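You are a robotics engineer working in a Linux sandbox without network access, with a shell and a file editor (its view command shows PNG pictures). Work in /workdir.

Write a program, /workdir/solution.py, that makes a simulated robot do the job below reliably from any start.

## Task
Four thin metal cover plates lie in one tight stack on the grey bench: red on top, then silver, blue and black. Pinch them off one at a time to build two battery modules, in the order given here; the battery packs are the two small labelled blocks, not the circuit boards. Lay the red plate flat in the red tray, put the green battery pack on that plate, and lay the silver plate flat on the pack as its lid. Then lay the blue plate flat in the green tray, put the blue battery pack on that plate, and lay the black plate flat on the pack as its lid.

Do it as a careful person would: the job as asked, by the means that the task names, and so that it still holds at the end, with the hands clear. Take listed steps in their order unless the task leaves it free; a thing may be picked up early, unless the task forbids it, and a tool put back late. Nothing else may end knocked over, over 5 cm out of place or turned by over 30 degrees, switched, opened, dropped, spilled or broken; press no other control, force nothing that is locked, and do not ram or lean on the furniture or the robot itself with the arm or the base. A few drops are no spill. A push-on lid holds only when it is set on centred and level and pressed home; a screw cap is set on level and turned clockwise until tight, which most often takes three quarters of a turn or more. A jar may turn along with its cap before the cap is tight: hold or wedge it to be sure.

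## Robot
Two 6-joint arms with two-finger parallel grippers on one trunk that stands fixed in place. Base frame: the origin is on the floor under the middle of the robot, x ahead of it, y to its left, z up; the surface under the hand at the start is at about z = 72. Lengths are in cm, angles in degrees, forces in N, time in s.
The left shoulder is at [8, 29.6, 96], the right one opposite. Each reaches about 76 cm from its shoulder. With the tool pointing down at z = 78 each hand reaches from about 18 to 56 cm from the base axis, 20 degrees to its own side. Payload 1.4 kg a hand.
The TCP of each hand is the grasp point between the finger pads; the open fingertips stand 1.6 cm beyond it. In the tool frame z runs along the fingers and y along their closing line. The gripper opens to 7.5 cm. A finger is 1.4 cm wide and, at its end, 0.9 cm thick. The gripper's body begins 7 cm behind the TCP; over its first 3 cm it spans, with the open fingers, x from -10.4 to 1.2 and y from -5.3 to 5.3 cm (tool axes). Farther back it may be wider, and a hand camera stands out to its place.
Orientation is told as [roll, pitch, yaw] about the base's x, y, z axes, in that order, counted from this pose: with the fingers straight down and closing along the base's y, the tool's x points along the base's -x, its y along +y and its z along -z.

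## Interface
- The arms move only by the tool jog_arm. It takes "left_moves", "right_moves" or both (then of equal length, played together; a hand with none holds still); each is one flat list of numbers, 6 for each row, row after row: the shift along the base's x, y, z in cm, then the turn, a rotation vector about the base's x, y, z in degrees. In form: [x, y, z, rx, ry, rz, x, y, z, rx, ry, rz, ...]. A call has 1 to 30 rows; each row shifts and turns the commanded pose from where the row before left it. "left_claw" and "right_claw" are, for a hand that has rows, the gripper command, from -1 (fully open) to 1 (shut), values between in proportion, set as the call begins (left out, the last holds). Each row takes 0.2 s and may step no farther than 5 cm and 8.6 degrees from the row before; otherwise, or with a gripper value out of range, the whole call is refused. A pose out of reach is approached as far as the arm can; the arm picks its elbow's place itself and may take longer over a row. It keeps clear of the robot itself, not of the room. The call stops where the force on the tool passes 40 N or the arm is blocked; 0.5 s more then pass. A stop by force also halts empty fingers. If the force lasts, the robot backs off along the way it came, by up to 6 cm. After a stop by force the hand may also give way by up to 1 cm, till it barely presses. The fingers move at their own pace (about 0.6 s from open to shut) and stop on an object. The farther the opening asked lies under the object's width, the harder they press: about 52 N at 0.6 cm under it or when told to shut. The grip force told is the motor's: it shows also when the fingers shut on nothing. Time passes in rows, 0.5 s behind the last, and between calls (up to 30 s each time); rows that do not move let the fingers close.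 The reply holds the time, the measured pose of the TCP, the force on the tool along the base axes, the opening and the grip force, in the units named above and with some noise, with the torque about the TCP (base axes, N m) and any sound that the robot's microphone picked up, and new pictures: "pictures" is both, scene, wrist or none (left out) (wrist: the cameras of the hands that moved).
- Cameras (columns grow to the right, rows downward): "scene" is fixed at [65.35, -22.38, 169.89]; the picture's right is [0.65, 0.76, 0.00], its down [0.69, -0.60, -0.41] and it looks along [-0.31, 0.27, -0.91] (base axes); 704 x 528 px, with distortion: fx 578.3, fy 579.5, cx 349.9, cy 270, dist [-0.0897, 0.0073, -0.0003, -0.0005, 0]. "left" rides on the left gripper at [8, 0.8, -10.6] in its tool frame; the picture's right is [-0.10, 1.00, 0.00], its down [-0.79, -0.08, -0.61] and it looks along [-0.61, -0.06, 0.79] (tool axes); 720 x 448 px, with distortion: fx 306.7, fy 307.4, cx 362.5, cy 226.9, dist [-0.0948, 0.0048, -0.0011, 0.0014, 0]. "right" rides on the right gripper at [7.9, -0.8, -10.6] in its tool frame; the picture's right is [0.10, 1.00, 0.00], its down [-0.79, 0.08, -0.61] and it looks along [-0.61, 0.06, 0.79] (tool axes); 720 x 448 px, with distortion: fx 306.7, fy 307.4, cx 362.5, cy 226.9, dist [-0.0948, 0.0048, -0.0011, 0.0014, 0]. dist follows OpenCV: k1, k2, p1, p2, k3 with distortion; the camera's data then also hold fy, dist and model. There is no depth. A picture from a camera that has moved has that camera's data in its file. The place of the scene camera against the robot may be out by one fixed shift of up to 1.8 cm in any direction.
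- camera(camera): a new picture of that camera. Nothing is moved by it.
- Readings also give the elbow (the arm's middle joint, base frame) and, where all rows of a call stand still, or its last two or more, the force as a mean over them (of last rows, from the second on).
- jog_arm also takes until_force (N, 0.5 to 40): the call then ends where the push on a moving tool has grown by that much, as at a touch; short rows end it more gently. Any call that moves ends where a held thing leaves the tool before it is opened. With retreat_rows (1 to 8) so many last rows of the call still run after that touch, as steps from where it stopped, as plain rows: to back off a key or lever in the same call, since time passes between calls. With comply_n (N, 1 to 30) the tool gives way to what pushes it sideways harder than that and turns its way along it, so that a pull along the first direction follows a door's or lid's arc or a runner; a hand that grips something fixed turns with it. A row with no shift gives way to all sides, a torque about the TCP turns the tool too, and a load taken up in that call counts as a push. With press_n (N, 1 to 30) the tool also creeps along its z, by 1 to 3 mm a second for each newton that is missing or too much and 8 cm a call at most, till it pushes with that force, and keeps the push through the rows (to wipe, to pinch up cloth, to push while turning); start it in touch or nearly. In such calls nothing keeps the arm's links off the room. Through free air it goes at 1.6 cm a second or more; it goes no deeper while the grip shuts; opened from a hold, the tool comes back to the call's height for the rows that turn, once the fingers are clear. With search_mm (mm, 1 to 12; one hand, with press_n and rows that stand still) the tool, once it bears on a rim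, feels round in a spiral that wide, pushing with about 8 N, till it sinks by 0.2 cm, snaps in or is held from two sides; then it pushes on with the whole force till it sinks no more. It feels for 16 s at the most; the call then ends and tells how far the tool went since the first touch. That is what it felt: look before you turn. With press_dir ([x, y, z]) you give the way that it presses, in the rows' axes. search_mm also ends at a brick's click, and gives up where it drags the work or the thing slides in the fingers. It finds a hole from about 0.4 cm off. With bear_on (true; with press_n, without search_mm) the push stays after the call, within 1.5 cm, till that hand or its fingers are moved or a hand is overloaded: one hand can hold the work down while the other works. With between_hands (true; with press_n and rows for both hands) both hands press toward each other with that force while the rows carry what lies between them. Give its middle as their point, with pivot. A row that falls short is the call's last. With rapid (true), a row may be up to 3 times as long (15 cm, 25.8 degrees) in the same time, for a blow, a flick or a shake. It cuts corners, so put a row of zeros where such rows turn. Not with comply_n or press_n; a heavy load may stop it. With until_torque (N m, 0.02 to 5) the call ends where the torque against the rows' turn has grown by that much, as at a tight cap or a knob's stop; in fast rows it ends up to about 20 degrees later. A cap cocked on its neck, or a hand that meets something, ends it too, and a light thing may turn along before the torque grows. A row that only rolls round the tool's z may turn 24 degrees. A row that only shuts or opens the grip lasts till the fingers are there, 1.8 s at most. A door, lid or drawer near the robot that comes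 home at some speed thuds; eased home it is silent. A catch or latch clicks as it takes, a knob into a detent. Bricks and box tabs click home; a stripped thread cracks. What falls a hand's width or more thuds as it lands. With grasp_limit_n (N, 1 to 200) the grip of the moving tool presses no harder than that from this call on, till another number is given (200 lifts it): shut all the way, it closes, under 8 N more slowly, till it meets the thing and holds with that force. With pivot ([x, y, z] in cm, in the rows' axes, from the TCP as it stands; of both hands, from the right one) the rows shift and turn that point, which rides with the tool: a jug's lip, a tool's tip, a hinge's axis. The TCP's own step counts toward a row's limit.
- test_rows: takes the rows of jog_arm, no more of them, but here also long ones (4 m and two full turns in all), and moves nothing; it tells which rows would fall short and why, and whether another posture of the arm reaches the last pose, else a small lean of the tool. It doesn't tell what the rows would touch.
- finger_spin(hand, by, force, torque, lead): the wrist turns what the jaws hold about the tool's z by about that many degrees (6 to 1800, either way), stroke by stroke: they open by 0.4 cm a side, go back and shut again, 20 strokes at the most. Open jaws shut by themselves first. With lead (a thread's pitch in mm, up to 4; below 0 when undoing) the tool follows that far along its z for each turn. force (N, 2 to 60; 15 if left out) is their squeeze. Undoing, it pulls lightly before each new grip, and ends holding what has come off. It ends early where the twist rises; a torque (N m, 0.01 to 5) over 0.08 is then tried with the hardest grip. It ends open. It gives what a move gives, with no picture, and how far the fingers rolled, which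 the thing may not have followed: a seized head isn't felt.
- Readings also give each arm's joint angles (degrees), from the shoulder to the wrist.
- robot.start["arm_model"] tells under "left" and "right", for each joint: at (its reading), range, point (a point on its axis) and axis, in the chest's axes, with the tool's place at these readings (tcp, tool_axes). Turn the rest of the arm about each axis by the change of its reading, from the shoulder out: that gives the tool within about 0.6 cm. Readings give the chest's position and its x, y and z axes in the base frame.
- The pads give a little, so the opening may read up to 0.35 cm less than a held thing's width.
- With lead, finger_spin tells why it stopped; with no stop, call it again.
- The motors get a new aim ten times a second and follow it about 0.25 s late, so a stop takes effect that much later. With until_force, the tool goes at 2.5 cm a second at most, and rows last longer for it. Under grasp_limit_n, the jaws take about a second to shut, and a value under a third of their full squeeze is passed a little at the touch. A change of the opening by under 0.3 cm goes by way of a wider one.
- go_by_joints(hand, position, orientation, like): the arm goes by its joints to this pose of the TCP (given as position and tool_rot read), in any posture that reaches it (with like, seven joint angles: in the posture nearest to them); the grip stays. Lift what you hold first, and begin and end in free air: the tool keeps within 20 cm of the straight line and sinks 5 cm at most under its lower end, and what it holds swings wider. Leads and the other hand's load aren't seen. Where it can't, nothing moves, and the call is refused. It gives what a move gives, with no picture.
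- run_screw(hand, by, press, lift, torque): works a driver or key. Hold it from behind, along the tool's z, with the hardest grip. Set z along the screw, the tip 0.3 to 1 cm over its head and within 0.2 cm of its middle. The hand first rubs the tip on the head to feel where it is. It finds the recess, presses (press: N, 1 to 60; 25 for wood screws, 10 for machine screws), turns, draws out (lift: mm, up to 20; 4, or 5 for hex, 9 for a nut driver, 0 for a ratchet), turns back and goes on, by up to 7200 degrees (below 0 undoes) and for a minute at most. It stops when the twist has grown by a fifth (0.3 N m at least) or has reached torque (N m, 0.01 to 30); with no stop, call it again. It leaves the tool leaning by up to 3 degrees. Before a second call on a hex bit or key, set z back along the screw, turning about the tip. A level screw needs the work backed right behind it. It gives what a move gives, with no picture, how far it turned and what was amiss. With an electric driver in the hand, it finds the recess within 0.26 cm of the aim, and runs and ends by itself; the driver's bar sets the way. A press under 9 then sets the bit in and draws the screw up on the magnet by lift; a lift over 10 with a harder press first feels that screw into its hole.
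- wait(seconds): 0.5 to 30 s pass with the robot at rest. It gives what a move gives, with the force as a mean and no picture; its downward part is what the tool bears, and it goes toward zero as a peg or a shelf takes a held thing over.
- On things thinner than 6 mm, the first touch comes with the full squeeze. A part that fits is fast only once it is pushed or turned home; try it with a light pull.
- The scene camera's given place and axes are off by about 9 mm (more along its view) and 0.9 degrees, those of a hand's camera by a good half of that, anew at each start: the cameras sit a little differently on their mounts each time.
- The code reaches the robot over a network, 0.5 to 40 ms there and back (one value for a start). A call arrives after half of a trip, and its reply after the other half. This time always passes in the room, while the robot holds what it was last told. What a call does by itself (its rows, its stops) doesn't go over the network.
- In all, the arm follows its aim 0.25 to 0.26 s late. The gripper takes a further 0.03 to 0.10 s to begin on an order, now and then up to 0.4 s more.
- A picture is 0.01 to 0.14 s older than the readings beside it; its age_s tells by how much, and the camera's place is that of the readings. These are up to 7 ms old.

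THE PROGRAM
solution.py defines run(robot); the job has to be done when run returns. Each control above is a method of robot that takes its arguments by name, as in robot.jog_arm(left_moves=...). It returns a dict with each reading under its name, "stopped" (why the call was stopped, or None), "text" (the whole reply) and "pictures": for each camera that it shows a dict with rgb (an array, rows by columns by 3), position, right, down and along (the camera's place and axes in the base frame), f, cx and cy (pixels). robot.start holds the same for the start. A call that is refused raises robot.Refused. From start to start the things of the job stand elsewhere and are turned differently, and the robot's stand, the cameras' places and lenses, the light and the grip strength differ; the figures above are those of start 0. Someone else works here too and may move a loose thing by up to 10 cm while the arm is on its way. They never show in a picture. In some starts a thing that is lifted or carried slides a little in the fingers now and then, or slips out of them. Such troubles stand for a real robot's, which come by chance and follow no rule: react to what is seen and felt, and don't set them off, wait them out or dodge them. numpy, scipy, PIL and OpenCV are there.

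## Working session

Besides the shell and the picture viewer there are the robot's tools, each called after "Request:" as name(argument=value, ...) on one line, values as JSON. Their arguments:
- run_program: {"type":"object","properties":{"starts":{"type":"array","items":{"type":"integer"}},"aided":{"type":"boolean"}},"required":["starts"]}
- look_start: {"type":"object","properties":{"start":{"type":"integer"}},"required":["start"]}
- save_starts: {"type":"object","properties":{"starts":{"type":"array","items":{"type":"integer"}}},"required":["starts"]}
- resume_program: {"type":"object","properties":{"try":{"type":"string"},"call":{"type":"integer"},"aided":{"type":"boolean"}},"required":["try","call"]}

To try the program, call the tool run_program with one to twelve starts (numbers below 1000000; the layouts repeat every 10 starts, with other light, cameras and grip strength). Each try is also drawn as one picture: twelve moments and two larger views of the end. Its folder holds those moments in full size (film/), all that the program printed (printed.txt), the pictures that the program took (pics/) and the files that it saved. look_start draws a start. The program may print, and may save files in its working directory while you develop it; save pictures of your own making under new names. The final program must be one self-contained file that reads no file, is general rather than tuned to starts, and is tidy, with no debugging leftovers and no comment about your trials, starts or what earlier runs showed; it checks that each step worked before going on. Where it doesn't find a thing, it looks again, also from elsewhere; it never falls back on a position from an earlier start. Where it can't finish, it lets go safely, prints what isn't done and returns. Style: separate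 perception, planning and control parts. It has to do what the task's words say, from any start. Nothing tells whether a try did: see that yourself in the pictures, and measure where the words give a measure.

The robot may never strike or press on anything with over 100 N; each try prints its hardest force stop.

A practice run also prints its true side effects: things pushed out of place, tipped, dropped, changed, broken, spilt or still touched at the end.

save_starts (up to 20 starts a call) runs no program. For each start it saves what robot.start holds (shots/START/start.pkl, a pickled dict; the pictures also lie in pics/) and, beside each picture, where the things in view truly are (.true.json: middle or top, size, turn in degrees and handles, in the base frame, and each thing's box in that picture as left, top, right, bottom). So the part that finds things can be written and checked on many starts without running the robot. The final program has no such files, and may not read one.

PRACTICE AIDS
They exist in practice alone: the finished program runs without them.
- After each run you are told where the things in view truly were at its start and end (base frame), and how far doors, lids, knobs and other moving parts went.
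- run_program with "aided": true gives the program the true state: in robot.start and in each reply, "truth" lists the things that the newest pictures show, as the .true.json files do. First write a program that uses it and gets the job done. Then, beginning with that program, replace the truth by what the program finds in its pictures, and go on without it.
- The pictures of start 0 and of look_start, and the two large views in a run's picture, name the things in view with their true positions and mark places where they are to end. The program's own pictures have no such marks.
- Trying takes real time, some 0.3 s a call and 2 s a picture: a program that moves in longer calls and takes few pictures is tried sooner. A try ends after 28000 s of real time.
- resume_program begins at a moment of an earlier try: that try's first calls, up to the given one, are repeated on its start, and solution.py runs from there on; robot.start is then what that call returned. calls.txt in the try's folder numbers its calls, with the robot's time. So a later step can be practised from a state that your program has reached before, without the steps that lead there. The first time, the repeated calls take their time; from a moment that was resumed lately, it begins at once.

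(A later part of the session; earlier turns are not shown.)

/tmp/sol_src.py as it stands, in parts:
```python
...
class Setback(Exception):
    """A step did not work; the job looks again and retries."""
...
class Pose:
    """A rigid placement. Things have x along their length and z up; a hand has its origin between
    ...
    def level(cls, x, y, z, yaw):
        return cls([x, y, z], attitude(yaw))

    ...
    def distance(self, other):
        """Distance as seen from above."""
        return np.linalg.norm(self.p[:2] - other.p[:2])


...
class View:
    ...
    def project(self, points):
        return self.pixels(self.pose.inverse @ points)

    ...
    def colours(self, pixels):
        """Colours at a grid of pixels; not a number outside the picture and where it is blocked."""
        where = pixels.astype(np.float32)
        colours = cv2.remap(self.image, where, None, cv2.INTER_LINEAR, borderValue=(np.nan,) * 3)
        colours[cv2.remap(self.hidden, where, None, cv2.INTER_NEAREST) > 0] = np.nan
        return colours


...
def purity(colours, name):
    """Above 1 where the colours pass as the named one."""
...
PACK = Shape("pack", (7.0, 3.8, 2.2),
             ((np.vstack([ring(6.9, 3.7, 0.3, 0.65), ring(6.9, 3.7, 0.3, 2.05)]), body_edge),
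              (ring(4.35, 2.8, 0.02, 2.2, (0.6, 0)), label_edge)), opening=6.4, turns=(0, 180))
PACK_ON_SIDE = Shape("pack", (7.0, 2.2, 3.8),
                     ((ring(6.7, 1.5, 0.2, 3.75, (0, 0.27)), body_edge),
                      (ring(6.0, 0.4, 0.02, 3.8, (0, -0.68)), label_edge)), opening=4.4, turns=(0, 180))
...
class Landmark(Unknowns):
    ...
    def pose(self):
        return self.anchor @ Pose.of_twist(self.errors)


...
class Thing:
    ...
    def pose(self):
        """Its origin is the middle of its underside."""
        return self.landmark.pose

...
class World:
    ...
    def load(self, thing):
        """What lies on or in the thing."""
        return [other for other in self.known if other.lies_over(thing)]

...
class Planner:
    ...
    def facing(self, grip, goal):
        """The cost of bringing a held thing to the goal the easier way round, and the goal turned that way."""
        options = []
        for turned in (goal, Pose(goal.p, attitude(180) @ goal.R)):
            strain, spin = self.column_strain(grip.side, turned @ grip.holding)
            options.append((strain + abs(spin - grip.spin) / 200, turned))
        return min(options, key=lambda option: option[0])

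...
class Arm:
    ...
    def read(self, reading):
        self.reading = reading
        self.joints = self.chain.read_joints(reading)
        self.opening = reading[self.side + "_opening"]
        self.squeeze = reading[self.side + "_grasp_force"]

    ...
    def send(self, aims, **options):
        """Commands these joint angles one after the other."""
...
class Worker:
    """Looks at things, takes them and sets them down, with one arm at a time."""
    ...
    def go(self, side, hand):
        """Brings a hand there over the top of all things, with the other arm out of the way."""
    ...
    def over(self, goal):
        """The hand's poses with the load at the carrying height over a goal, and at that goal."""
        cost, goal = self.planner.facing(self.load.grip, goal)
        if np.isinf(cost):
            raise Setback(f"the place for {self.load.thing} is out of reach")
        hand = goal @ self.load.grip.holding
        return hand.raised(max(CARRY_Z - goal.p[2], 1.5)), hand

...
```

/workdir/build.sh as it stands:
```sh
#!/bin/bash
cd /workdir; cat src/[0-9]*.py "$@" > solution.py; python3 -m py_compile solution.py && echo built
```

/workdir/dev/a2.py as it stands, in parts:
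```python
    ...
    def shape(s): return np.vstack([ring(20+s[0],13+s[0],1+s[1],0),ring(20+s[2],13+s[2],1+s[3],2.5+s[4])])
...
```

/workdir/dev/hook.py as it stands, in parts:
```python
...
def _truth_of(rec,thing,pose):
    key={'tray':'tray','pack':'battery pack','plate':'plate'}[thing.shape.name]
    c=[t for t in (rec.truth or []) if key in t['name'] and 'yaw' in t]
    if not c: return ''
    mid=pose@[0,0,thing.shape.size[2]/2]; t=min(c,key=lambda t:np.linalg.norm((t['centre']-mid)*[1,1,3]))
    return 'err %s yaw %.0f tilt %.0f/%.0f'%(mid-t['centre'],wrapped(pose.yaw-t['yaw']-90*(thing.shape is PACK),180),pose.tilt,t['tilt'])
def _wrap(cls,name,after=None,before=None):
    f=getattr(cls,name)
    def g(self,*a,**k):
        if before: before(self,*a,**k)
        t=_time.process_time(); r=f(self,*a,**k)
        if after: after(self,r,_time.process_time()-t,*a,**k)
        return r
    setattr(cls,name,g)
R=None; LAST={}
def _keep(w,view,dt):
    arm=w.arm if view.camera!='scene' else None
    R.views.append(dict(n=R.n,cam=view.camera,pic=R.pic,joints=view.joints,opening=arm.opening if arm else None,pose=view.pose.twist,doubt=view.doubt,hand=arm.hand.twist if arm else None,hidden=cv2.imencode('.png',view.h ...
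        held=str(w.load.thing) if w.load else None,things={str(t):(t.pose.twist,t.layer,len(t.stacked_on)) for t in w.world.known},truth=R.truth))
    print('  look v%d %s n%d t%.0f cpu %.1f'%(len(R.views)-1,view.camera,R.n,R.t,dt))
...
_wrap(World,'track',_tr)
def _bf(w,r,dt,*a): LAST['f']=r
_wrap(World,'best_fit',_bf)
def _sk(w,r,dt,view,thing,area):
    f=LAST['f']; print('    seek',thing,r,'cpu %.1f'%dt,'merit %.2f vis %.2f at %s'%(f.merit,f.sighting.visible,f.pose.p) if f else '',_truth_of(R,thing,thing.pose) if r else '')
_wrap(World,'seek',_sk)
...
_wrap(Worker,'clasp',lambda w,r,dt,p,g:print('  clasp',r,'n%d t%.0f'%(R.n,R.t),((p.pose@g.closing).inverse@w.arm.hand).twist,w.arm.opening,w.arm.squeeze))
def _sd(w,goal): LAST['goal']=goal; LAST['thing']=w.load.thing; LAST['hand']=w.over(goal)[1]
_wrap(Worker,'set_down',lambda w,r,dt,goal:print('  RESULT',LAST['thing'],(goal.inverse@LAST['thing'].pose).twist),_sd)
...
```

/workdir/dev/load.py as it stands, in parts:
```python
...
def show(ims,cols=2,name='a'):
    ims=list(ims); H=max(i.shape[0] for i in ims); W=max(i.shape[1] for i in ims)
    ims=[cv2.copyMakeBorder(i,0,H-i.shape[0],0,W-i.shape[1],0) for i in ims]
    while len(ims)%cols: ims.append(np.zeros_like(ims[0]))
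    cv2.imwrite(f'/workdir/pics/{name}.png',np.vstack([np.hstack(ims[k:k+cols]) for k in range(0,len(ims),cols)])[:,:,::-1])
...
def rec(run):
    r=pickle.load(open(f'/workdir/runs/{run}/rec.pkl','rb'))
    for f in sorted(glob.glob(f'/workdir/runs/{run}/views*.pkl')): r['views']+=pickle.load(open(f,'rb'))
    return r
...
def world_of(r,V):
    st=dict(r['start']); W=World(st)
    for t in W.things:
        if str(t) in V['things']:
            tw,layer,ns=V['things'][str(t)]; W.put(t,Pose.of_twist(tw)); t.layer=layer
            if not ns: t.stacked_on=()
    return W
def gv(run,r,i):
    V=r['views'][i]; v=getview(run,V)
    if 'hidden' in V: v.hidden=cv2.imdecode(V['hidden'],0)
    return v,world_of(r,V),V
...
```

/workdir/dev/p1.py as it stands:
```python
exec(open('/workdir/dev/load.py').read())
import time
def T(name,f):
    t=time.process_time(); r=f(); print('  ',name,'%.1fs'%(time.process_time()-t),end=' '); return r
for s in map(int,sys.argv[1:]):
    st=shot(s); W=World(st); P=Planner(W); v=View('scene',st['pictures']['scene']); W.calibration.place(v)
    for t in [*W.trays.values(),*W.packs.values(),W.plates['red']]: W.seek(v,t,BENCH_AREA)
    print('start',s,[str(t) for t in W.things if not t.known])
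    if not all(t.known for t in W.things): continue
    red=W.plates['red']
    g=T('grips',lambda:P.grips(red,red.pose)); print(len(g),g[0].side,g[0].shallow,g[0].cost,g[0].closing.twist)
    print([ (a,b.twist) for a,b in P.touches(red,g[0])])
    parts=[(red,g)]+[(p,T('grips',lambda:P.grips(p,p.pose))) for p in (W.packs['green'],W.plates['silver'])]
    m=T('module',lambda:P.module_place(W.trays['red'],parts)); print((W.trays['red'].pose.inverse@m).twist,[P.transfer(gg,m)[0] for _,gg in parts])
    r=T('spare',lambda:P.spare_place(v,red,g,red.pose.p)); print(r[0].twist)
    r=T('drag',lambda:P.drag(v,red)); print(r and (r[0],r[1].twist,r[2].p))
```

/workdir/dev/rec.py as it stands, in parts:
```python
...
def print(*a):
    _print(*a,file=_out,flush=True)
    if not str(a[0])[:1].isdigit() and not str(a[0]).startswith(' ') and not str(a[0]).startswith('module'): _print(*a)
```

View /workdir/pics/a.png

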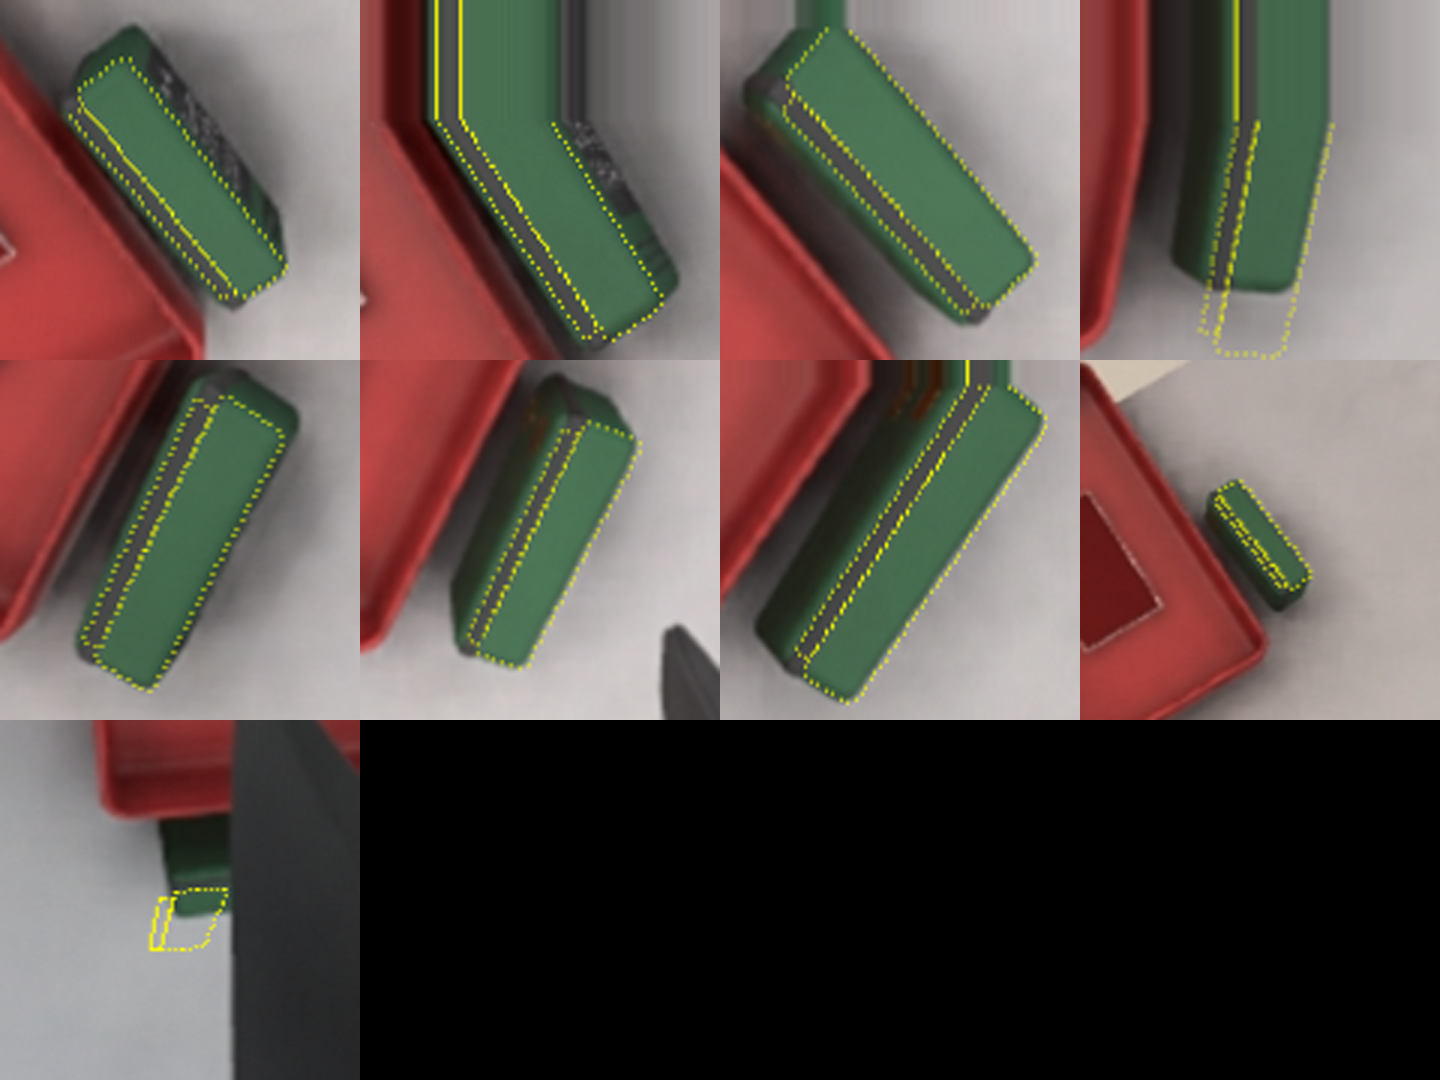

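```bash
cd /workdir; cat > dev/rim.py <<'E'


# ---- dev: forced drops on tray rims ----
_RIM=dict(rng=None,count=Counter())
RIM_N={'plate':0,'pack':3}
_carry=Worker.carry
def _carry2(w,under,offset):
    if _RIM['rng'] is None: _RIM['rng']=np.random.default_rng(int(R.start['pictures']['scene']['rgb'].sum()))
    rng=_RIM['rng']; th=w.load.thing; arm=w.arm
    if _RIM['count'][th]<RIM_N[th.shape.name]:
        _RIM['count'][th]+=1
        T=min(w.world.trays.values(),key=lambda t:t.pose.distance(under.pose))
        for _ in range(60):
            s=rng.choice([-1,1]); off=rng.uniform(-1.8,1.8)*(1 if th.shape is PACK else 2); yaw=rng.normal(0,15 if th.shape is PACK else 60)
            loc=Pose.level(rng.uniform(-8,8),s*(6.2+off),0,yaw) if rng.random()<.7 else Pose.level(s*(9.7+off),rng.uniform(-4,4),0,yaw+90)
            g=T.pose@loc
            if g.p[0]>29 and w.planner.facing(w.load.grip,g)[0]<1.5: break
        w.go(arm.side,w.over(g)[0])
        arm.send([arm.aim],**{arm.side+'_claw':1-2*(th.shape.size[1]+2.5)/7.5})
        raise Setback('FORCED DROP of %s at n%d %s'%(th,R.n,loc.twist))
    return _carry(w,under,offset)
Worker.carry=_carry2
E
python3 - <<'E'
s=open('/workdir/dev/hook.py').read()
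s=s.replace("""def _bf(w,r,dt,*a): LAST['f']=r""","""def _bf(w,r,dt,v,t,g): LAST['f']=r; LAST['sh']=t.shape""")
s=s.replace("""print('    seek',thing,r,""","""print('    seek',thing,'SIDE' if r and thing.shape is PACK_ON_SIDE else '',r,""")
s=s.replace("90*(thing.shape is PACK)","90*(thing.shape is PACK)")
s=s.replace("things={str(t):(t.pose.twist,t.layer,len(t.stacked_on))","side=[str(t) for t in w.world.known if t.shape is PACK_ON_SIDE],things={str(t):(t.pose.twist,t.layer,len(t.stacked_on))")
s=s.replace("def _sd(w,goal):","_wrap(Worker,'tip_over',before=lambda w,g:print('TIP OVER n%d'%R.n,g.twist))\ndef _sd(w,goal):")
open('/workdir/dev/hook.py','w').write(s)
s=open('/workdir/dev/load.py').read()
s=s.replace("            tw,layer,ns=V['things'][str(t)];","            if str(t) in V.get('side',()): t.shape=PACK_ON_SIDE\n            tw,layer,ns=V['things'][str(t)];")
open('/workdir/dev/load.py','w').write(s)
E
timeout 500 python3 dev/p1.py 0 1 2 5 2>&1 | tail -30 | cut -c1-160; ./build.sh dev/rec.py dev/hook.py dev/rim.py
```

```text
start 0 []
   grips 0.5s 42 right True 0.55 [0.  0.  0.1 0.  0.  0. ]
[(array([-0. , -2.2,  0. ]), array([0.14, 0.77, 0.3 , 2.5 , 0.  , 0.  ])), (array([-0. ,  2.2,  0. ]), array([ 0.14, -0.77,  0.3 , -2.5 ,  0.  ,  0.  ]))]
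   grips 0.6s    grips 0.5s    module 2.1s [  2.   -0.    0.4  -0.   -0.  135. ] [np.float64(0.5671829142689657), np.float64(0.17330188838700342), np.float64(0.
   spare 0.8s [ 33. -27.  72.   0.   0.  90.]
   drag 4.6s ('right', array([  2.06,   1.16,   0.2 ,   0.  ,   0.  , -89.73]), array([ 41.5 , -25.28,  72.6 ]))
start 1 []
   grips 0.7s 42 right True 0.55 [0.  0.  0.1 0.  0.  0. ]
[(array([-0. , -2.2,  0. ]), array([0.14, 0.77, 0.3 , 2.5 , 0.  , 0.  ])), (array([-0. ,  2.2,  0. ]), array([ 0.14, -0.77,  0.3 , -2.5 ,  0.  ,  0.  ]))]
   grips 0.9s    grips 0.6s    module 0.8s [ 0.   0.   0.4  0.   0.  90. ] [np.float64(0.7851307375719602), np.float64(0.05293671237788992), np.float64(0.787209
   spare 1.1s [ 45. -39.  72.   0.   0.  90.]
   drag 3.0s ('right', array([ -2.06,  -1.16,   0.2 ,   0.01,  -0.  , -89.88]), array([ 44.05, -29.07,  72.6 ]))
start 2 ['the green pack']
start 5 []
   grips 0.7s 42 right True 0.55 [0.  0.  0.1 0.  0.  0. ]
[(array([-0. , -2.2,  0. ]), array([0.14, 0.77, 0.3 , 2.5 , 0.  , 0.  ])), (array([-0. ,  2.2,  0. ]), array([ 0.14, -0.77,  0.3 , -2.5 ,  0.  ,  0.  ]))]
   grips 1.2s    grips 0.7s    module 0.9s [ 0.  -0.   0.4  0.   0.   0. ] [np.float64(0.772728005525881), np.float64(0.13652206651699383), np.float64(0.7717540
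   spare 0.4s [ 36. -30.  72.   0.   0.  90.]
   drag 3.2s ('right', array([ -0.41,  -1.16,   0.2 ,  -0.  ,  -0.  , -89.37]), array([ 45.64, -29.34,  72.6 ]))
built
```

Request:
run_program(starts=[44,47,49], aided=true)

```text
start 44: the program ran to its end; ended at 1907 s after 547 calls; force stops 0; side effects: pack on the floor; pack was dropped, not set down; picture: runs/020_start44/film.png
truly, at the start (base frame, cm): aluminium plate middle [44.0, -27.0, 72.7], turned -90.0 degrees; red rework tray middle [36.7, 6.7, 73.2], turned 98.0 degrees; battery pack middle [45.4, 34.8, 73.1], turned -132.0 degrees; aluminium plate middle [44.0, -27.0, 72.5], turned -90.0 degrees; aluminium plate middle [44.0, -27.0, 72.3], turned -90.0 degrees; green pass tray middle [42.0, -13.0, 73.2], turned 0.0 degrees; battery pack middle [52.5, 16.1, 73.1], turned 24.0 degrees; aluminium plate middle [44.0, -27.0, 72.1], turned -90.0 degrees; test button middle [59.2, -44.0, 77.2], slid to -0.0 (shut 0.0, open 0.4); flash button middle [59.2, -49.0, 77.2], slid to -0.0 (shut 0.0, open 0.4); circuit board middle [58.0, -27.0, 72.9], turned -86.0 degrees
truly, at the end (base frame, cm): aluminium plate middle [36.2, 7.0, 72.5], turned -86.0 degrees; red rework tray middle [36.8, 6.6, 73.2], turned 97.0 degrees; aluminium plate middle [44.0, -27.0, 72.5], turned -90.0 degrees; aluminium plate middle [44.0, -27.0, 72.3], turned -90.0 degrees; green pass tray middle [42.0, -13.0, 73.2], turned 0.0 degrees; battery pack middle [52.5, 16.1, 73.1], turned 24.0 degrees; aluminium plate middle [44.0, -27.0, 72.1], turned -90.0 degrees; engrave button middle [65.0, 45.0, 78.7], slid to -0.0 (shut 0.0, open 0.4); main switch middle [65.0, 55.0, 79.1], turned to 0.0 degrees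 (shut 0.0, open 90.0); inspect button middle [65.0, 37.0, 78.7], slid to -0.0 (shut 0.0, open 0.4); circuit board middle [58.0, -27.0, 72.9], turned -86.0 degrees; tester lid clamp middle [67.1, -61.8, 81.7], turned to 90.0 degrees (shut 0.0, open 90.0); hex key middle [65.5, -31.0, 72.2], turned -85.0 degrees
truly, parts that move: test button slides from 0 (shut) to 4 (open) mm: -0 at the start, -0 to -0 on the way, -0 at the end; flash button slides from 0 (shut) to 4 (open) mm: -0 at the start, -0 to -0 on the way, -0 at the end; engrave button slides from 0 (shut) to 4 (open) mm: -0 at the start, -0 to -0 on the way, -0 at the end; main switch turns from 0 (shut) to 90 (open) degrees: 0 at the start, 0 to 0 on the way, 0 at the end; inspect button slides from 0 (shut) to 4 (open) mm: -0 at the start, -0 to -0 on the way, -0 at the end; tester lid clamp turns from 0 (shut) to 90 (open) degrees: 90 at the start, 90 to 90 on the way, 90 at the end; tester lid turns from 0 (shut) to 100 (open) degrees: -0 at the start, -0 to -0 on the way, -0 at the end; kitchen scale tare button slides from 0 (shut) to 2 (open) mm: -0 at the start, -0 to -0 on the way, -0 at the end
FORCED DROP of the green pack at n98 [-3.31 -7.15  0.    0.    0.    0.79]
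ASIDE the green pack False
TIP OVER n115 [57.    3.   72.8  35.18 35.18 84.92]
the left arm stopped: stopped in row 9 (left hand): the held thing left the tool; the commanded pose is now the measured one
FORCED DROP of the green pack at n164 [-5.14 -5.36  0.    0.    0.   -5.07]
ASIDE the green pack False
TIP OVER n183 [54.   0.  72.8 45.   0.   0. ]
DRAG the red plate n200 [40.69  8.05 74.93] tilt 46 to [37.4   9.25 72.4 ]
the red plate is not where it was
DRAG the green pack n210 [54.11 -2.19 72.  ] tilt 0 to [52.96 -1.23 72.  ]
FORCED DROP of the green pack at n241 [ 7.18  7.19  0.    0.    0.   43.8 ]
the green pack is nowhere to be seen
Not done: the green pack on the red plate.
Not done: the silver plate on the green pack.
Not done: the blue plate on the green tray.
Not done: the blue pack on the blue plate.
Not done: the black plate on the blue pack.
end n547 t1907 cpu 943

start 47: the program ran to its end; ended at 1469 s after 699 calls; force stops 0; side effects: fail tray was pushed out of place; picture: runs/020_start47/film.png
truly, at the start (base frame, cm): aluminium plate middle [44.0, -22.0, 72.7], turned -90.0 degrees; red rework tray middle [42.0, 7.0, 73.2], turned 0.0 degrees; battery pack middle [34.2, 20.5, 73.1], turned 45.0 degrees; aluminium plate middle [44.0, -22.0, 72.5], turned -90.0 degrees; aluminium plate middle [44.0, -22.0, 72.3], turned -90.0 degrees; green pass tray middle [42.0, -8.0, 73.2], turned 0.0 degrees; battery pack middle [50.3, 25.2, 73.1], turned -169.0 degrees; aluminium plate middle [44.0, -22.0, 72.1], turned -90.0 degrees; flash button middle [59.2, -44.0, 77.2], slid to -0.0 (shut 0.0, open 0.4); test button middle [59.2, -39.0, 77.2], slid to -0.0 (shut 0.0, open 0.4); tester lid clamp middle [67.1, -56.8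, 81.7], turned to 90.0 degrees (shut 0.0, open 90.0); tester lid middle [72.8, -47.0, 80.0], turned to -0.0 degrees (shut 0.0, open 100.0); circuit board middle [58.0, -22.0, 72.9], turned -86.0 degrees; sprung pin bed middle [73.0, -47.0, 76.8], slid to -0.0 (shut 0.0, open 0.1); hex key middle [65.5, -26.0, 72.2], turned -85.0 degrees; inspect button middle [65.0, 42.0, 78.7], slid to -0.0 (shut 0.0, open 0.4)
truly, at the end (base frame, cm): aluminium plate middle [42.2, 4.9, 72.5], turned -16.0 degrees; red rework tray middle [47.5, 7.5, 73.2], turned -2.0 degrees; battery pack middle [41.7, 6.5, 73.7], turned 66.0 degrees; aluminium plate middle [30.9, 14.6, 72.1], turned 3.0 degrees; aluminium plate middle [44.0, -22.0, 72.3], turned -90.0 degrees; green pass tray middle [42.0, -8.0, 73.2], turned 0.0 degrees; battery pack middle [50.3, 25.2, 73.1], turned -169.0 degrees; aluminium plate middle [44.0, -22.0, 72.1], turned -90.0 degrees; flash button middle [59.2, -44.0, 77.2], slid to -0.0 (shut 0.0, open 0.4); test button middle [59.2, -39.0, 77.2], slid to -0.0 (shut 0.0, open 0.4); engrave button middle [65.0, 50.0, 78.7], slid to -0.0 (shut 0.0, open 0.4); inspect button middle [65.0, 42.0, 78.7], slid to -0.0 (shut 0.0, open 0.4); main switch middle [65.0, 60.0, 79.1], turned to 0.0 degrees (shut 0.0, open 90.0); tester lid clamp middle [67.1, -56.8, 81.7], turned to 90.0 degrees (shut 0.0, open 90.0); circuit board middle [58.0, -22.0, 72.9], turned -86.0 degrees; tester lid middle [72.8, -47.0, 80.0], turned to -0.0 degrees (shut 0.0, open 100.0)
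truly, parts that move: flash button slides from 0 (shut) to 4 (open) mm: -0 at the start, -0 to -0 on the way, -0 at the end; test button slides from 0 (shut) to 4 (open) mm: -0 at the start, -0 to -0 on the way, -0 at the end; tester lid clamp turns from 0 (shut) to 90 (open) degrees: 90 at the start, 90 to 90 on the way, 90 at the end; tester lid turns from 0 (shut) to 100 (open) degrees: -0 at the start, -0 to -0 on the way, -0 at the end; sprung pin bed slides from 0 (shut) to 1 (open) mm: -0 at the start, -0 to -0 on the way, -0 at the end; inspect button slides from 0 (shut) to 4 (open) mm: -0 at the start, -0 to -0 on the way, -0 at the end; engrave button slides from 0 (shut) to 4 (open) mm: -0 at the start, -0 to -0 on the way, -0 at the end; main switch turns from 0 (shut) to 90 (open) degrees: 0 at the start, 0 to 0 on the way, 0 at the end
FORCED DROP of the green pack at n92 [-7.66  5.77  0.    0.    0.    8.63]
FORCED DROP of the green pack at n112 [ -6.3    5.33   0.     0.     0.   -17.81]
DRAG the green pack n120 [45.08 11.48 72.55] tilt 3 to [46.49 11.99 72.4 ]
DRAG the green pack n138 [46.35 11.9  72.4 ] tilt 0 to [47.85 11.9  72.4 ]
DRAG the green pack n156 [47.91 11.71 72.4 ] tilt 0 to [46.5  12.22 72.4 ]
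DRAG the green pack n176 [46.71 12.32 72.4 ] tilt 0 to [51.41 10.61 72.4 ]
ASIDE the green pack False
DRAG the red plate n215 [48.2   6.47 72.4 ] tilt 0 to [46.29  8.07 72.4 ]
FORCED DROP of the green pack at n246 [-6.74  6.94  0.    0.    0.   31.87]
DRAG the green pack n254 [40.82 18.04 72.  ] tilt 0 to [41.25 20.5  72.  ]
ASIDE the silver plate True
the green pack is not in its place
the green pack is not in its place
the left arm stopped: stopped in row 9 (left hand): the arm was blocked; the commanded pose is now the measured one
the left hand does not settle
the left arm stopped: out of reach
DRAG the silver plate n473 [26.54 11.06 72.  ] tilt 0 to [30.37 14.28 72.  ]
the green pack is not where it was
DRAG the green pack n551 [43.51  4.29 72.47] tilt 2 to [44.12  7.74 72.53]
the red plate is not where it was
DRAG the green pack n614 [48.03 10.29 72.6 ] tilt 0 to [47.28  8.99 72.6 ]
the green pack is not where it was
DRAG the green pack n624 [49.17 12.67 72.6 ] tilt 0 to [48.56  9.22 72.6 ]
the left arm stopped: out of reach
the red plate is not where it was
Not done: the red plate on the red tray.
Not done: the green pack on the red plate.
Not done: the silver plate on the green pack.
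Not done: the blue plate on the green tray.
Not done: the blue pack on the blue plate.
Not done: the black plate on the blue pack.
end n699 t1469 cpu 430

start 49: the program ran to its end; ended at 1886 s after 523 calls; force stops 0; side effects: none; picture: runs/020_start49/film.png
truly, at the start (base frame, cm): aluminium plate middle [44.0, -27.0, 72.7], turned -90.0 degrees; red rework tray middle [35.9, 5.1, 73.2], turned -179.0 degrees; battery pack middle [39.3, 19.9, 73.1], turned 152.0 degrees; aluminium plate middle [44.0, -27.0, 72.5], turned -90.0 degrees; aluminium plate middle [44.0, -27.0, 72.3], turned -90.0 degrees; green pass tray middle [36.6, -12.0, 73.2], turned 15.0 degrees; battery pack middle [62.1, 17.0, 73.1], turned 180.0 degrees; aluminium plate middle [44.0, -27.0, 72.1], turned -90.0 degrees; inspect button middle [65.0, 37.0, 78.7], slid to -0.0 (shut 0.0, open 0.4); engrave button middle [65.0, 45.0, 78.7], slid to -0.0 (shut 0.0, open 0.4); reset button middle [73.0, 34.5, 78.7], slid to -0.0 (shut 0.0, open 0.4); circuit board middle [58.0, -27.0, 72.9], turned -86.0 degrees
truly, at the end (base frame, cm): aluminium plate middle [36.3, 5.0, 72.5], turned 1.0 degrees; red rework tray middle [35.9, 5.2, 73.2], turned -179.0 degrees; battery pack middle [36.1, 5.2, 73.7], turned 91.0 degrees; aluminium plate middle [44.5, -26.9, 72.5], turned -91.0 degrees; aluminium plate middle [45.7, -27.0, 72.3], turned -88.0 degrees; green pass tray middle [36.6, -12.0, 73.2], turned 15.0 degrees; battery pack middle [62.1, 17.0, 73.1], turned 180.0 degrees; aluminium plate middle [44.0, -27.0, 72.1], turned -90.0 degrees; test button middle [59.2, -44.0, 77.2], slid to -0.0 (shut 0.0, open 0.4); engrave button middle [65.0, 45.0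, 78.7], slid to -0.0 (shut 0.0, open 0.4); main switch middle [65.0, 55.0, 79.1], turned to 0.0 degrees (shut 0.0, open 90.0); inspect button middle [65.0, 37.0, 78.7], slid to -0.0 (shut 0.0, open 0.4); circuit board middle [58.0, -27.0, 72.9], turned -86.0 degrees; tester lid clamp middle [67.1, -61.8, 81.7], turned to 90.0 degrees (shut 0.0, open 90.0); hex key middle [65.5, -31.0, 72.2], turned -85.0 degrees; tester lid middle [72.8, -52.0, 80.0], turned to -0.0 degrees (shut 0.0, open 100.0)
truly, parts that move: inspect button slides from 0 (shut) to 4 (open) mm: -0 at the start, -0 to -0 on the way, -0 at the end; engrave button slides from 0 (shut) to 4 (open) mm: -0 at the start, -0 to -0 on the way, -0 at the end; reset button slides from 0 (shut) to 4 (open) mm: -0 at the start, -0 to -0 on the way, -0 at the end; main switch turns from 0 (shut) to 90 (open) degrees: 0 at the start, 0 to 0 on the way, 0 at the end; flash button slides from 0 (shut) to 4 (open) mm: -0 at the start, -0 to -0 on the way, -0 at the end; test button slides from 0 (shut) to 4 (open) mm: -0 at the start, -0 to -0 on the way, -0 at the end; tester lid clamp turns from 0 (shut) to 90 (open) degrees: 90 at the start, 90 to 90 on the way, 90 at the end; tester lid turns from 0 (shut) to 100 (open) degrees: -0 at the start, -0 to -0 on the way, -0 at the end
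FORCED DROP of the green pack at n96 [  2.8   -7.5    0.     0.     0.   -17.33]
the green pack is not where it was
ASIDE the green pack False
the green pack is not where it was
the green pack is not where it was
the green pack is not where it was
the green pack is not where it was
the green pack is not where it was
FORCED DROP of the green pack at n225 [2.48 7.05 0.   0.   0.   3.18]
ASIDE the green pack False
TIP OVER n243 [36.  27.  72.8 45.   0.   0. ]
FORCED DROP of the green pack at n271 [ -4.18   5.37   0.     0.     0.   -16.51]
ASIDE the green pack False
TIP OVER n290 [33.  21.  72.8 45.   0.   0. ]
the green pack is not where it was
the green pack is not where it was
the green pack is not where it was
the green pack is not where it was
the green pack is not where it was
the green pack is not where it was
the green pack is not where it was
the green pack is not where it was
the green pack is not where it was
the green pack is not where it was
the green pack is not where it was
the green pack is not where it was
Not done: the silver plate on the green pack.
Not done: the blue plate on the green tray.
Not done: the blue pack on the blue plate.
Not done: the black plate on the blue pack.
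end n523 t1886 cpu 982
```

```bash
cd /workdir; cat > dev/lg.sh <<'E'
#!/bin/bash
# lg.sh RUN from-regex [lines]
grep -v 'give\|module cpu' /workdir/runs/$1/out.txt | awk '/^  look/{v=$2; next} {print v, $0}' | awk '!/track .* True vis .* sup (0\.9|1\.0)/ || /tilt [1-9]/' | grep -v 'track the .* tray True' | awk -v p="$2" '$0~p{f=1} f' | head -${3:-60} | cut -c1-150
E
chmod +x dev/lg.sh; dev/lg.sh 020_start49 'FORCED DROP' 45; echo ...; dev/lg.sh 020_start49 'TIP OVER n290' 45
```

```text
v22 FORCED DROP of the green pack at n96 [  2.8   -7.5    0.     0.     0.   -17.33]
v22   let go n96 t180 [  2.42  -7.43   3.28   0.1    0.35 -17.34]
v22  FIND the green pack n97 [ 28.75  47.75 -11.51   7.49]
v23     seek the green pack  False cpu 16.9 merit 0.60 vis 0.72 at [ 44.47 -10.36  72.4 ] 
v24     seek the green pack  True cpu 1.9 merit 0.84 vis 0.76 at [38.35 -2.24 74.51] err [-0.45  0.35  0.01] yaw -0 tilt 0/0
v25     track the green pack True vis 0.95 sup 0.70 sur 1 err [-0.46  0.34  0.01] yaw 0 tilt 0/0
v26  TAKE the green pack n113 t240 right deep risk 0.0 strain 0.0 [  0.    0.    0.6   0.    0.  180. ]
v27     track the green pack False  err [-0.45  0.32  0.01] yaw 0 tilt 0/0
v27     seek the green pack  False cpu 15.4 merit 0.61 vis 0.46 at [ 38.95 -12.86  72.4 ] 
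v27     track the green pack False  err [-0.45  0.32  0.01] yaw 0 tilt 0/0
v27 the green pack is not where it was
v27  FIND the green pack n116 [ 27.35  49.35 -13.28   8.72]
v28     seek the green pack  False cpu 11.2 merit 0.58 vis 0.74 at [43.21 -7.7  74.51] 
v29     seek the green pack  True cpu 1.9 merit 0.81 vis 0.55 at [37.22 -2.13 74.51] err [-1.58  0.47  0.01] yaw -0 tilt 0/0
v30     track the green pack False  err [-1.58  0.47  0.01] yaw -0 tilt 0/0
v30     seek the green pack SIDE True cpu 17.3 merit 0.71 vis 0.71 at [42.45 -7.9  72.4 ] err [ 3.65 -5.3  -1.3 ] yaw 28 tilt 0/0
v30 ASIDE the green pack False
v31   spare cpu 1.2 [57.  -9.  72.8 45.   0.   0. ]
v31  TAKE the green pack n128 t322 right deep risk 0.2 strain 0.0 [ 0.11  0.    2.25  0.   -8.    0.  ]
v32     track the green pack False  err [ 3.66 -5.3  -1.3 ] yaw 28 tilt 0/0
v32     seek the green pack SIDE True cpu 16.4 merit 0.76 vis 0.86 at [ 28.21 -13.08  73.17] err [ -8.75 -10.89  -0.85] yaw 23 tilt 16/0
v32 the green pack is not where it was
v32  FIND the green pack n132 [ 25.53  33.53 -17.44  -9.44]
v33     seek the green pack  False cpu 11.2 merit 0.57 vis 0.68 at [29.16 -8.19 72.4 ] 
v34     seek the green pack  False cpu 13.1 merit 0.59 vis 0.67 at [ 32.81 -18.14  72.4 ] 
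v35     seek the green pack  True cpu 9.6 merit 0.72 vis 0.91 at [38.44 -2.29 74.52] err [-0.34  0.3   0.02] yaw 0 tilt 0/0
v36     track the green pack True vis 0.90 sup 0.75 sur 0 err [-0.4   0.32  0.02] yaw 1 tilt 0/0
v37  TAKE the green pack n145 t407 right deep risk 0.0 strain 0.0 [  0.    0.    0.6   0.    0.  180. ]
v38     track the green pack False  err [-0.41  0.31  0.02] yaw 1 tilt 0/0
v38     seek the green pack SIDE True cpu 15.0 merit 0.64 vis 0.93 at [ 32.13 -16.05  72.4 ] err [ -6.68 -13.43  -1.3 ] yaw -63 tilt 0/0
v38 the green pack is not where it was
v38  FIND the green pack n148 [ 28.12  36.12 -20.03 -12.03]
v39     seek the green pack  False cpu 10.3 merit 0.58 vis 0.68 at [ 35.01 -18.01  74.49] 
v40     seek the green pack  False cpu 11.3 merit 0.57 vis 0.73 at [ 31.52 -18.14  74.49] 
v41     seek the green pack  True cpu 7.1 merit 0.71 vis 0.91 at [38.4  -2.29 74.52] err [-0.37  0.3   0.02] yaw 0 tilt 0/0
v42     track the green pack False vis 0.95 sup 0.55 sur 0 err [-0.38  0.3   0.02] yaw 0 tilt 0/0
v42     seek the green pack  False cpu 14.2 merit 0.59 vis 0.67 at [44.16 -8.15 72.4 ] 
v42     track the green pack True vis 0.95 sup 0.55 sur 0 err [-0.44  0.3   0.02] yaw 0 tilt 0/0
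v43  TAKE the green pack n161 t494 right deep risk 0.0 strain 0.0 [  0.    0.    0.6   0.    0.  180. ]
v44     track the green pack False  err [-0.45  0.3   0.02] yaw 0 tilt 0/0
v44     seek the green pack SIDE True cpu 13.7 merit 0.63 vis 0.89 at [ 31.58 -17.31  72.85] err [ -7.11 -14.07  -1.12] yaw -63 tilt 14/0
v44 the green pack is not where it was
v44  FIND the green pack n164 [ 27.81  35.81 -21.13 -13.13]
v45     seek the green pack  False cpu 11.4 merit 0.58 vis 0.73 at [ 26.92 -13.34  74.5 ] 
v46     seek the green pack  False cpu 12.5 merit 0.57 vis 0.73 at [ 31.43 -18.31  74.49] 
...
v78 TIP OVER n290 [33.  21.  72.8 45.   0.   0. ]
v78   let go n295 t918 [ -2.42  16.43   1.29 -45.42   1.56  -1.44]
v78  FIND the green pack n297 [28.11 37.11 17.17 26.17]
v79     seek the green pack  True cpu 2.2 merit 0.93 vis 0.80 at [32.97 22.57 72.  ] err [-0.63  0.27 -0.  ] yaw -0 tilt 0/0
v81  TAKE the green pack n305 t934 left deep risk 0.0 strain 0.0 [  0.    0.    0.6   0.    0.  180. ]
v83   clasp True n312 t949 [-0.22  0.08 -0.97  0.11  0.3  -0.06] 3.69 34.7
v84   let go n320 t963 [-0.04  0.16 -0.09  0.29  0.35 -0.03]
v85   RESULT the green pack [ 0.03 -0.23  0.01 -0.15 -0.14  0.33]
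v86     track the green pack False vis 1.00 sup 0.16 sur 0 err [-0.43  0.29 -0.01] yaw 1 tilt 0/0
v86     seek the green pack  False cpu 14.6 merit 0.58 vis 0.69 at [32.77 -4.4  72.  ] 
v86     track the green pack False vis 1.00 sup 0.16 sur 0 err [-0.43  0.29 -0.01] yaw 1 tilt 0/0
v86 the green pack is not where it was
v86  FIND the green pack n329 [24.67 46.67 -5.51 16.49]
v87     seek the green pack  False cpu 13.4 merit 0.55 vis 0.71 at [39.36 -4.35 74.53] 
v88     seek the green pack  True cpu 2.8 merit 0.98 vis 1.00 at [35.59  5.46 72.6 ] err [-0.51  0.25 -0.01] yaw 0 tilt 0/0
v89     track the red plate None  err [-0.59  0.21 -0.01] yaw 0 tilt 0/0
v90     track the green pack False  err [-0.45  0.22 -0.01] yaw 1 tilt 0/0
v90     seek the green pack  False cpu 17.2 merit 0.51 vis 0.67 at [31.44 -4.78 72.  ] 
v90     track the green pack False  err [-0.45  0.22 -0.01] yaw 1 tilt 0/0
v90 the green pack is not where it was
v90  FIND the green pack n342 [24.65 46.65 -5.58 16.42]
v91     seek the green pack  False cpu 13.7 merit 0.55 vis 0.68 at [37.92 -4.66 74.53] 
v92     seek the green pack  True cpu 2.9 merit 0.98 vis 1.00 at [35.64  5.44 72.6 ] err [-0.46  0.23 -0.01] yaw 0 tilt 0/0
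v93     track the red plate None  err [-0.59  0.21 -0.01] yaw 0 tilt 0/0
v94     track the green pack False vis 1.00 sup 0.50 sur 0 err [-0.43  0.22 -0.01] yaw 1 tilt 0/0
v94     seek the green pack  False cpu 16.5 merit 0.58 vis 0.69 at [32.68 -4.41 72.  ] 
v94     track the green pack True vis 1.00 sup 0.50 sur 0 err [-0.45  0.24 -0.  ] yaw 1 tilt 0/0
v94  TAKE the silver plate n355 t1116 right shallow risk 0.6 strain 0.0 [  0.    0.    0.1   0.    0.  180. ]
v97   felt -0.35 deeper 0.00 [ 0.   -0.   -0.35  0.07  0.    0.  ]
v97   pinch True n376 t1168 [ 0.04  0.14 -0.03  0.24 -0.19 -0.15] 4.9 16.5
v99     track the green pack False  err [-0.39  0.27 -0.  ] yaw 1 tilt 0/0
v99     seek the green pack  False cpu 13.9 merit 0.61 vis 0.77 at [43.91 -9.45 72.4 ] 
v99     track the green pack False  err [-0.39  0.27 -0.  ] yaw 1 tilt 0/0
v100     track the green pack False  err [-0.39  0.27 -0.  ] yaw 1 tilt 0/0
v100     seek the green pack  False cpu 13.1 merit 0.60 vis 0.74 at [40.83 -5.53 74.54] 
v100     track the green pack False  err [-0.39  0.27 -0.  ] yaw 1 tilt 0/0
v101     track the green pack False  err [-0.39  0.27 -0.  ] yaw 1 tilt 0/0
v101     seek the green pack  False cpu 12.0 merit 0.42 vis 0.46 at [35.01 -4.46 74.52] 
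v101     track the green pack False  err [-0.39  0.27 -0.  ] yaw 1 tilt 0/0
v101 the green pack is not where it was
v101   let go n396 t1242 [-0.01  0.2  -0.05  0.1  -0.19  0.17]
v102   RESULT the silver plate [ 0.03 -0.34 -0.    0.01 -0.05 -0.82]
v102  FIND the green pack n401 [24.71 46.71 -5.53 16.47]
v103     seek the green pack  False cpu 12.2 merit 0.54 vis 0.68 at [39.41 -4.34 74.54] 
v104     seek the green pack  True cpu 1.7 merit 0.96 vis 1.00 at [35.66  5.46 72.6 ] err [-0.44  0.25 -0.01] yaw 1 tilt 0/0
```

```bash
cd /workdir; python3 - <<'E'
exec(open('/workdir/dev/load.py').read())
run='020_start49'; r=rec(run); ims=[]
for i in (85,86,90,27):
    v,W,V=gv(run,r,i); p=W.packs['green'].pose
    pts=p@np.array([[x,y,2.15] for x in np.linspace(-3,3,9) for y in (-1.6,1.6)])
    c=v.colours(v.project(pts)[None])[0]
    raw=cv2.remap(v.rgb,v.project(pts)[None].astype(np.float32),None,1)[0]
    print(i,V['cam'],'raw',np.median(raw,0),'wb',np.nanmedian(c,0),'white',(v.rgb[100,100]/v.image[100,100]),'pur',np.nanmedian(purity(c,'green')))
    ims+=[v.rgb,cv2.cvtColor(np.clip(purity(v.image,'green')*128,0,255).astype(np.uint8),cv2.COLOR_GRAY2RGB)]
show(ims[:6],2)
E
```

```text
85 left raw [51. 69. 52.] wb [0.31 0.42 0.32] white [166. 162. 161.] pur 2.110167
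86 right raw [54.5 60.  38.5] wb [0.28 0.34 0.25] white [193.5 174.5 152.5] pur 0.634506
90 right raw [57. 54. 34.] wb [0.33 0.32 0.25] white [172. 170. 136.] pur 0.1868513
27 right raw [48.  55.5 34. ] wb [0.52 0.67 0.38] white [92. 83. 90.] pur -0.76864415
```

View /workdir/pics/a.png

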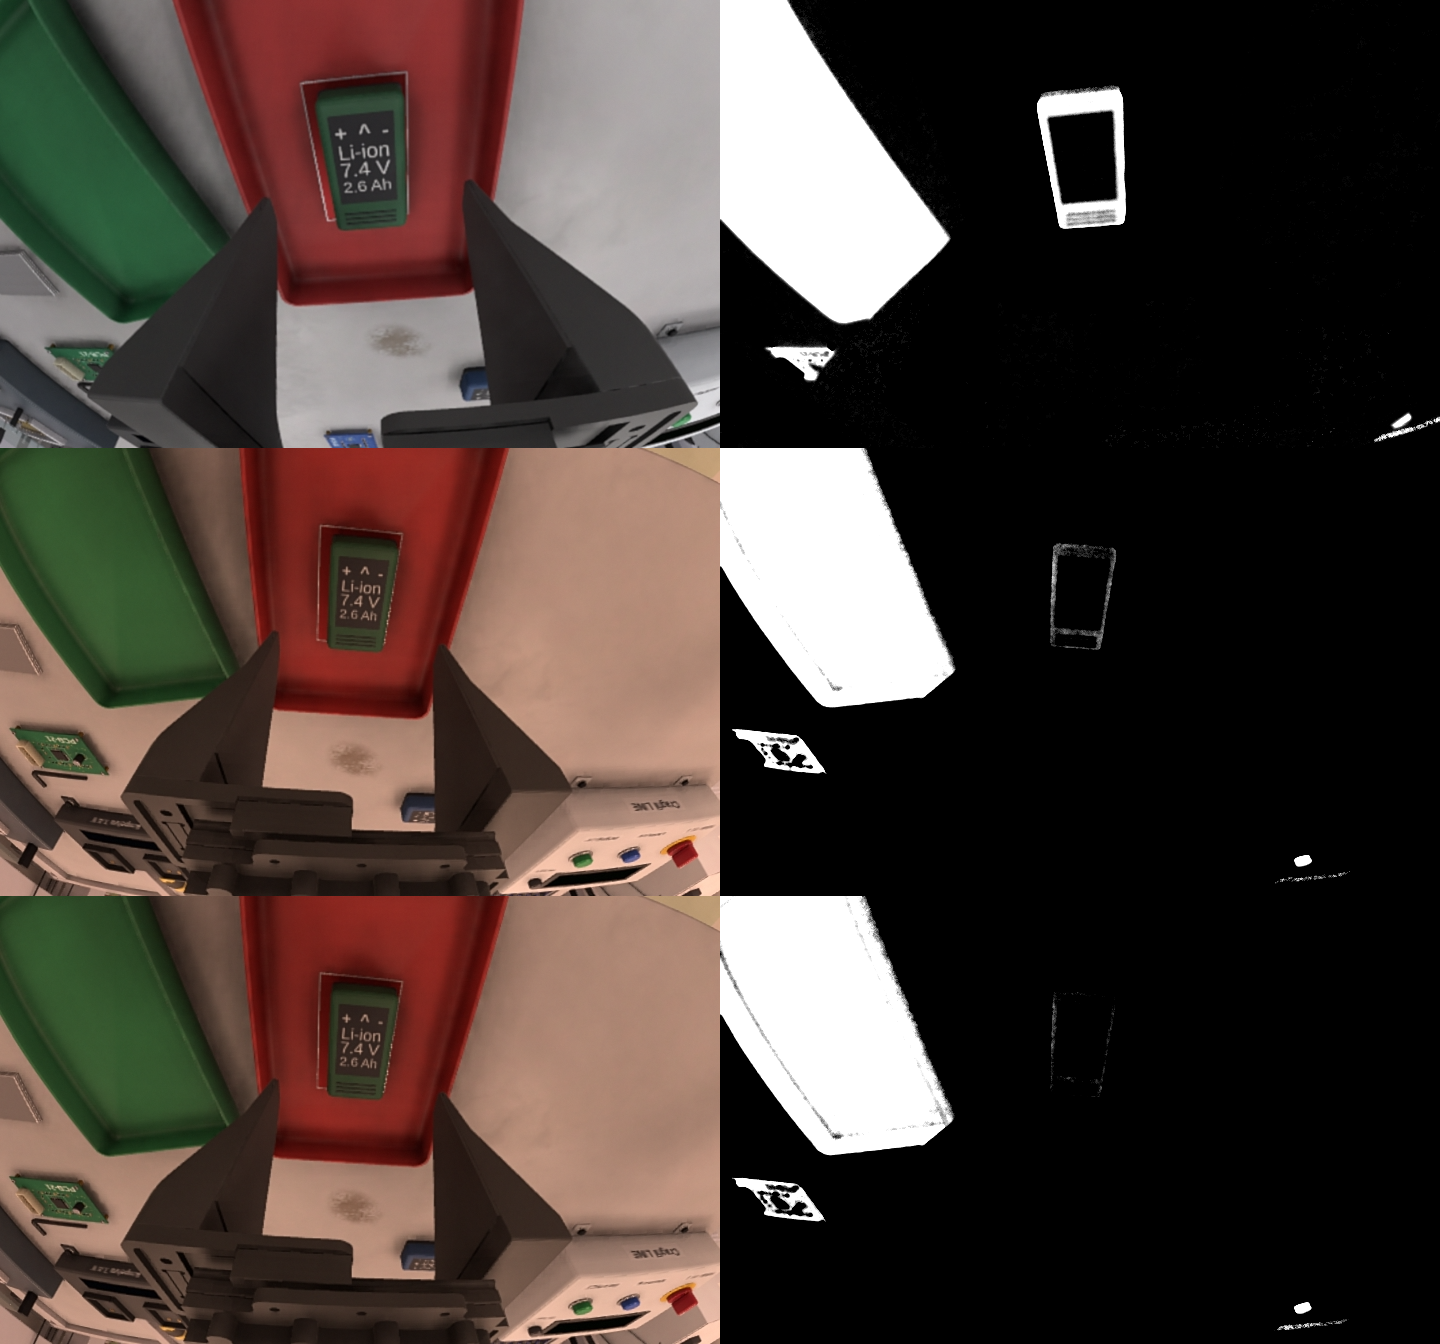

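Request:
save_starts(starts=[100,101,102,103,104,105,106,107,108,109,110,111,112,113,114,115,116,117,118,119])

```text
shots/100: start.pkl, pics/000_scene.true.json, pics/000_right.true.json, pics/000_left.true.json
shots/101: start.pkl, pics/000_scene.true.json, pics/000_right.true.json, pics/000_left.true.json
shots/102: start.pkl, pics/000_scene.true.json, pics/000_right.true.json, pics/000_left.true.json
shots/103: start.pkl, pics/000_scene.true.json, pics/000_right.true.json, pics/000_left.true.json
shots/104: start.pkl, pics/000_scene.true.json, pics/000_right.true.json, pics/000_left.true.json
shots/105: start.pkl, pics/000_scene.true.json, pics/000_right.true.json, pics/000_left.true.json
shots/106: start.pkl, pics/000_scene.true.json, pics/000_right.true.json, pics/000_left.true.json
shots/107: start.pkl, pics/000_scene.true.json, pics/000_right.true.json, pics/000_left.true.json
shots/108: start.pkl, pics/000_scene.true.json, pics/000_right.true.json, pics/000_left.true.json
shots/109: start.pkl, pics/000_scene.true.json, pics/000_right.true.json, pics/000_left.true.json
shots/110: start.pkl, pics/000_scene.true.json, pics/000_right.true.json, pics/000_left.true.json
shots/111: start.pkl, pics/000_scene.true.json, pics/000_right.true.json, pics/000_left.true.json
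shots/112: start.pkl, pics/000_scene.true.json, pics/000_right.true.json, pics/000_left.true.json
shots/113: start.pkl, pics/000_scene.true.json, pics/000_right.true.json, pics/000_left.true.json
shots/114: start.pkl, pics/000_scene.true.json, pics/000_right.true.json, pics/000_left.true.json
shots/115: start.pkl, pics/000_scene.true.json, pics/000_right.true.json, pics/000_left.true.json
shots/116: start.pkl, pics/000_scene.true.json, pics/000_right.true.json, pics/000_left.true.json
shots/117: start.pkl, pics/000_scene.true.json, pics/000_right.true.json, pics/000_left.true.json
shots/118: start.pkl, pics/000_scene.true.json, pics/000_right.true.json, pics/000_left.true.json
shots/119: start.pkl, pics/000_scene.true.json, pics/000_right.true.json, pics/000_left.true.json
```

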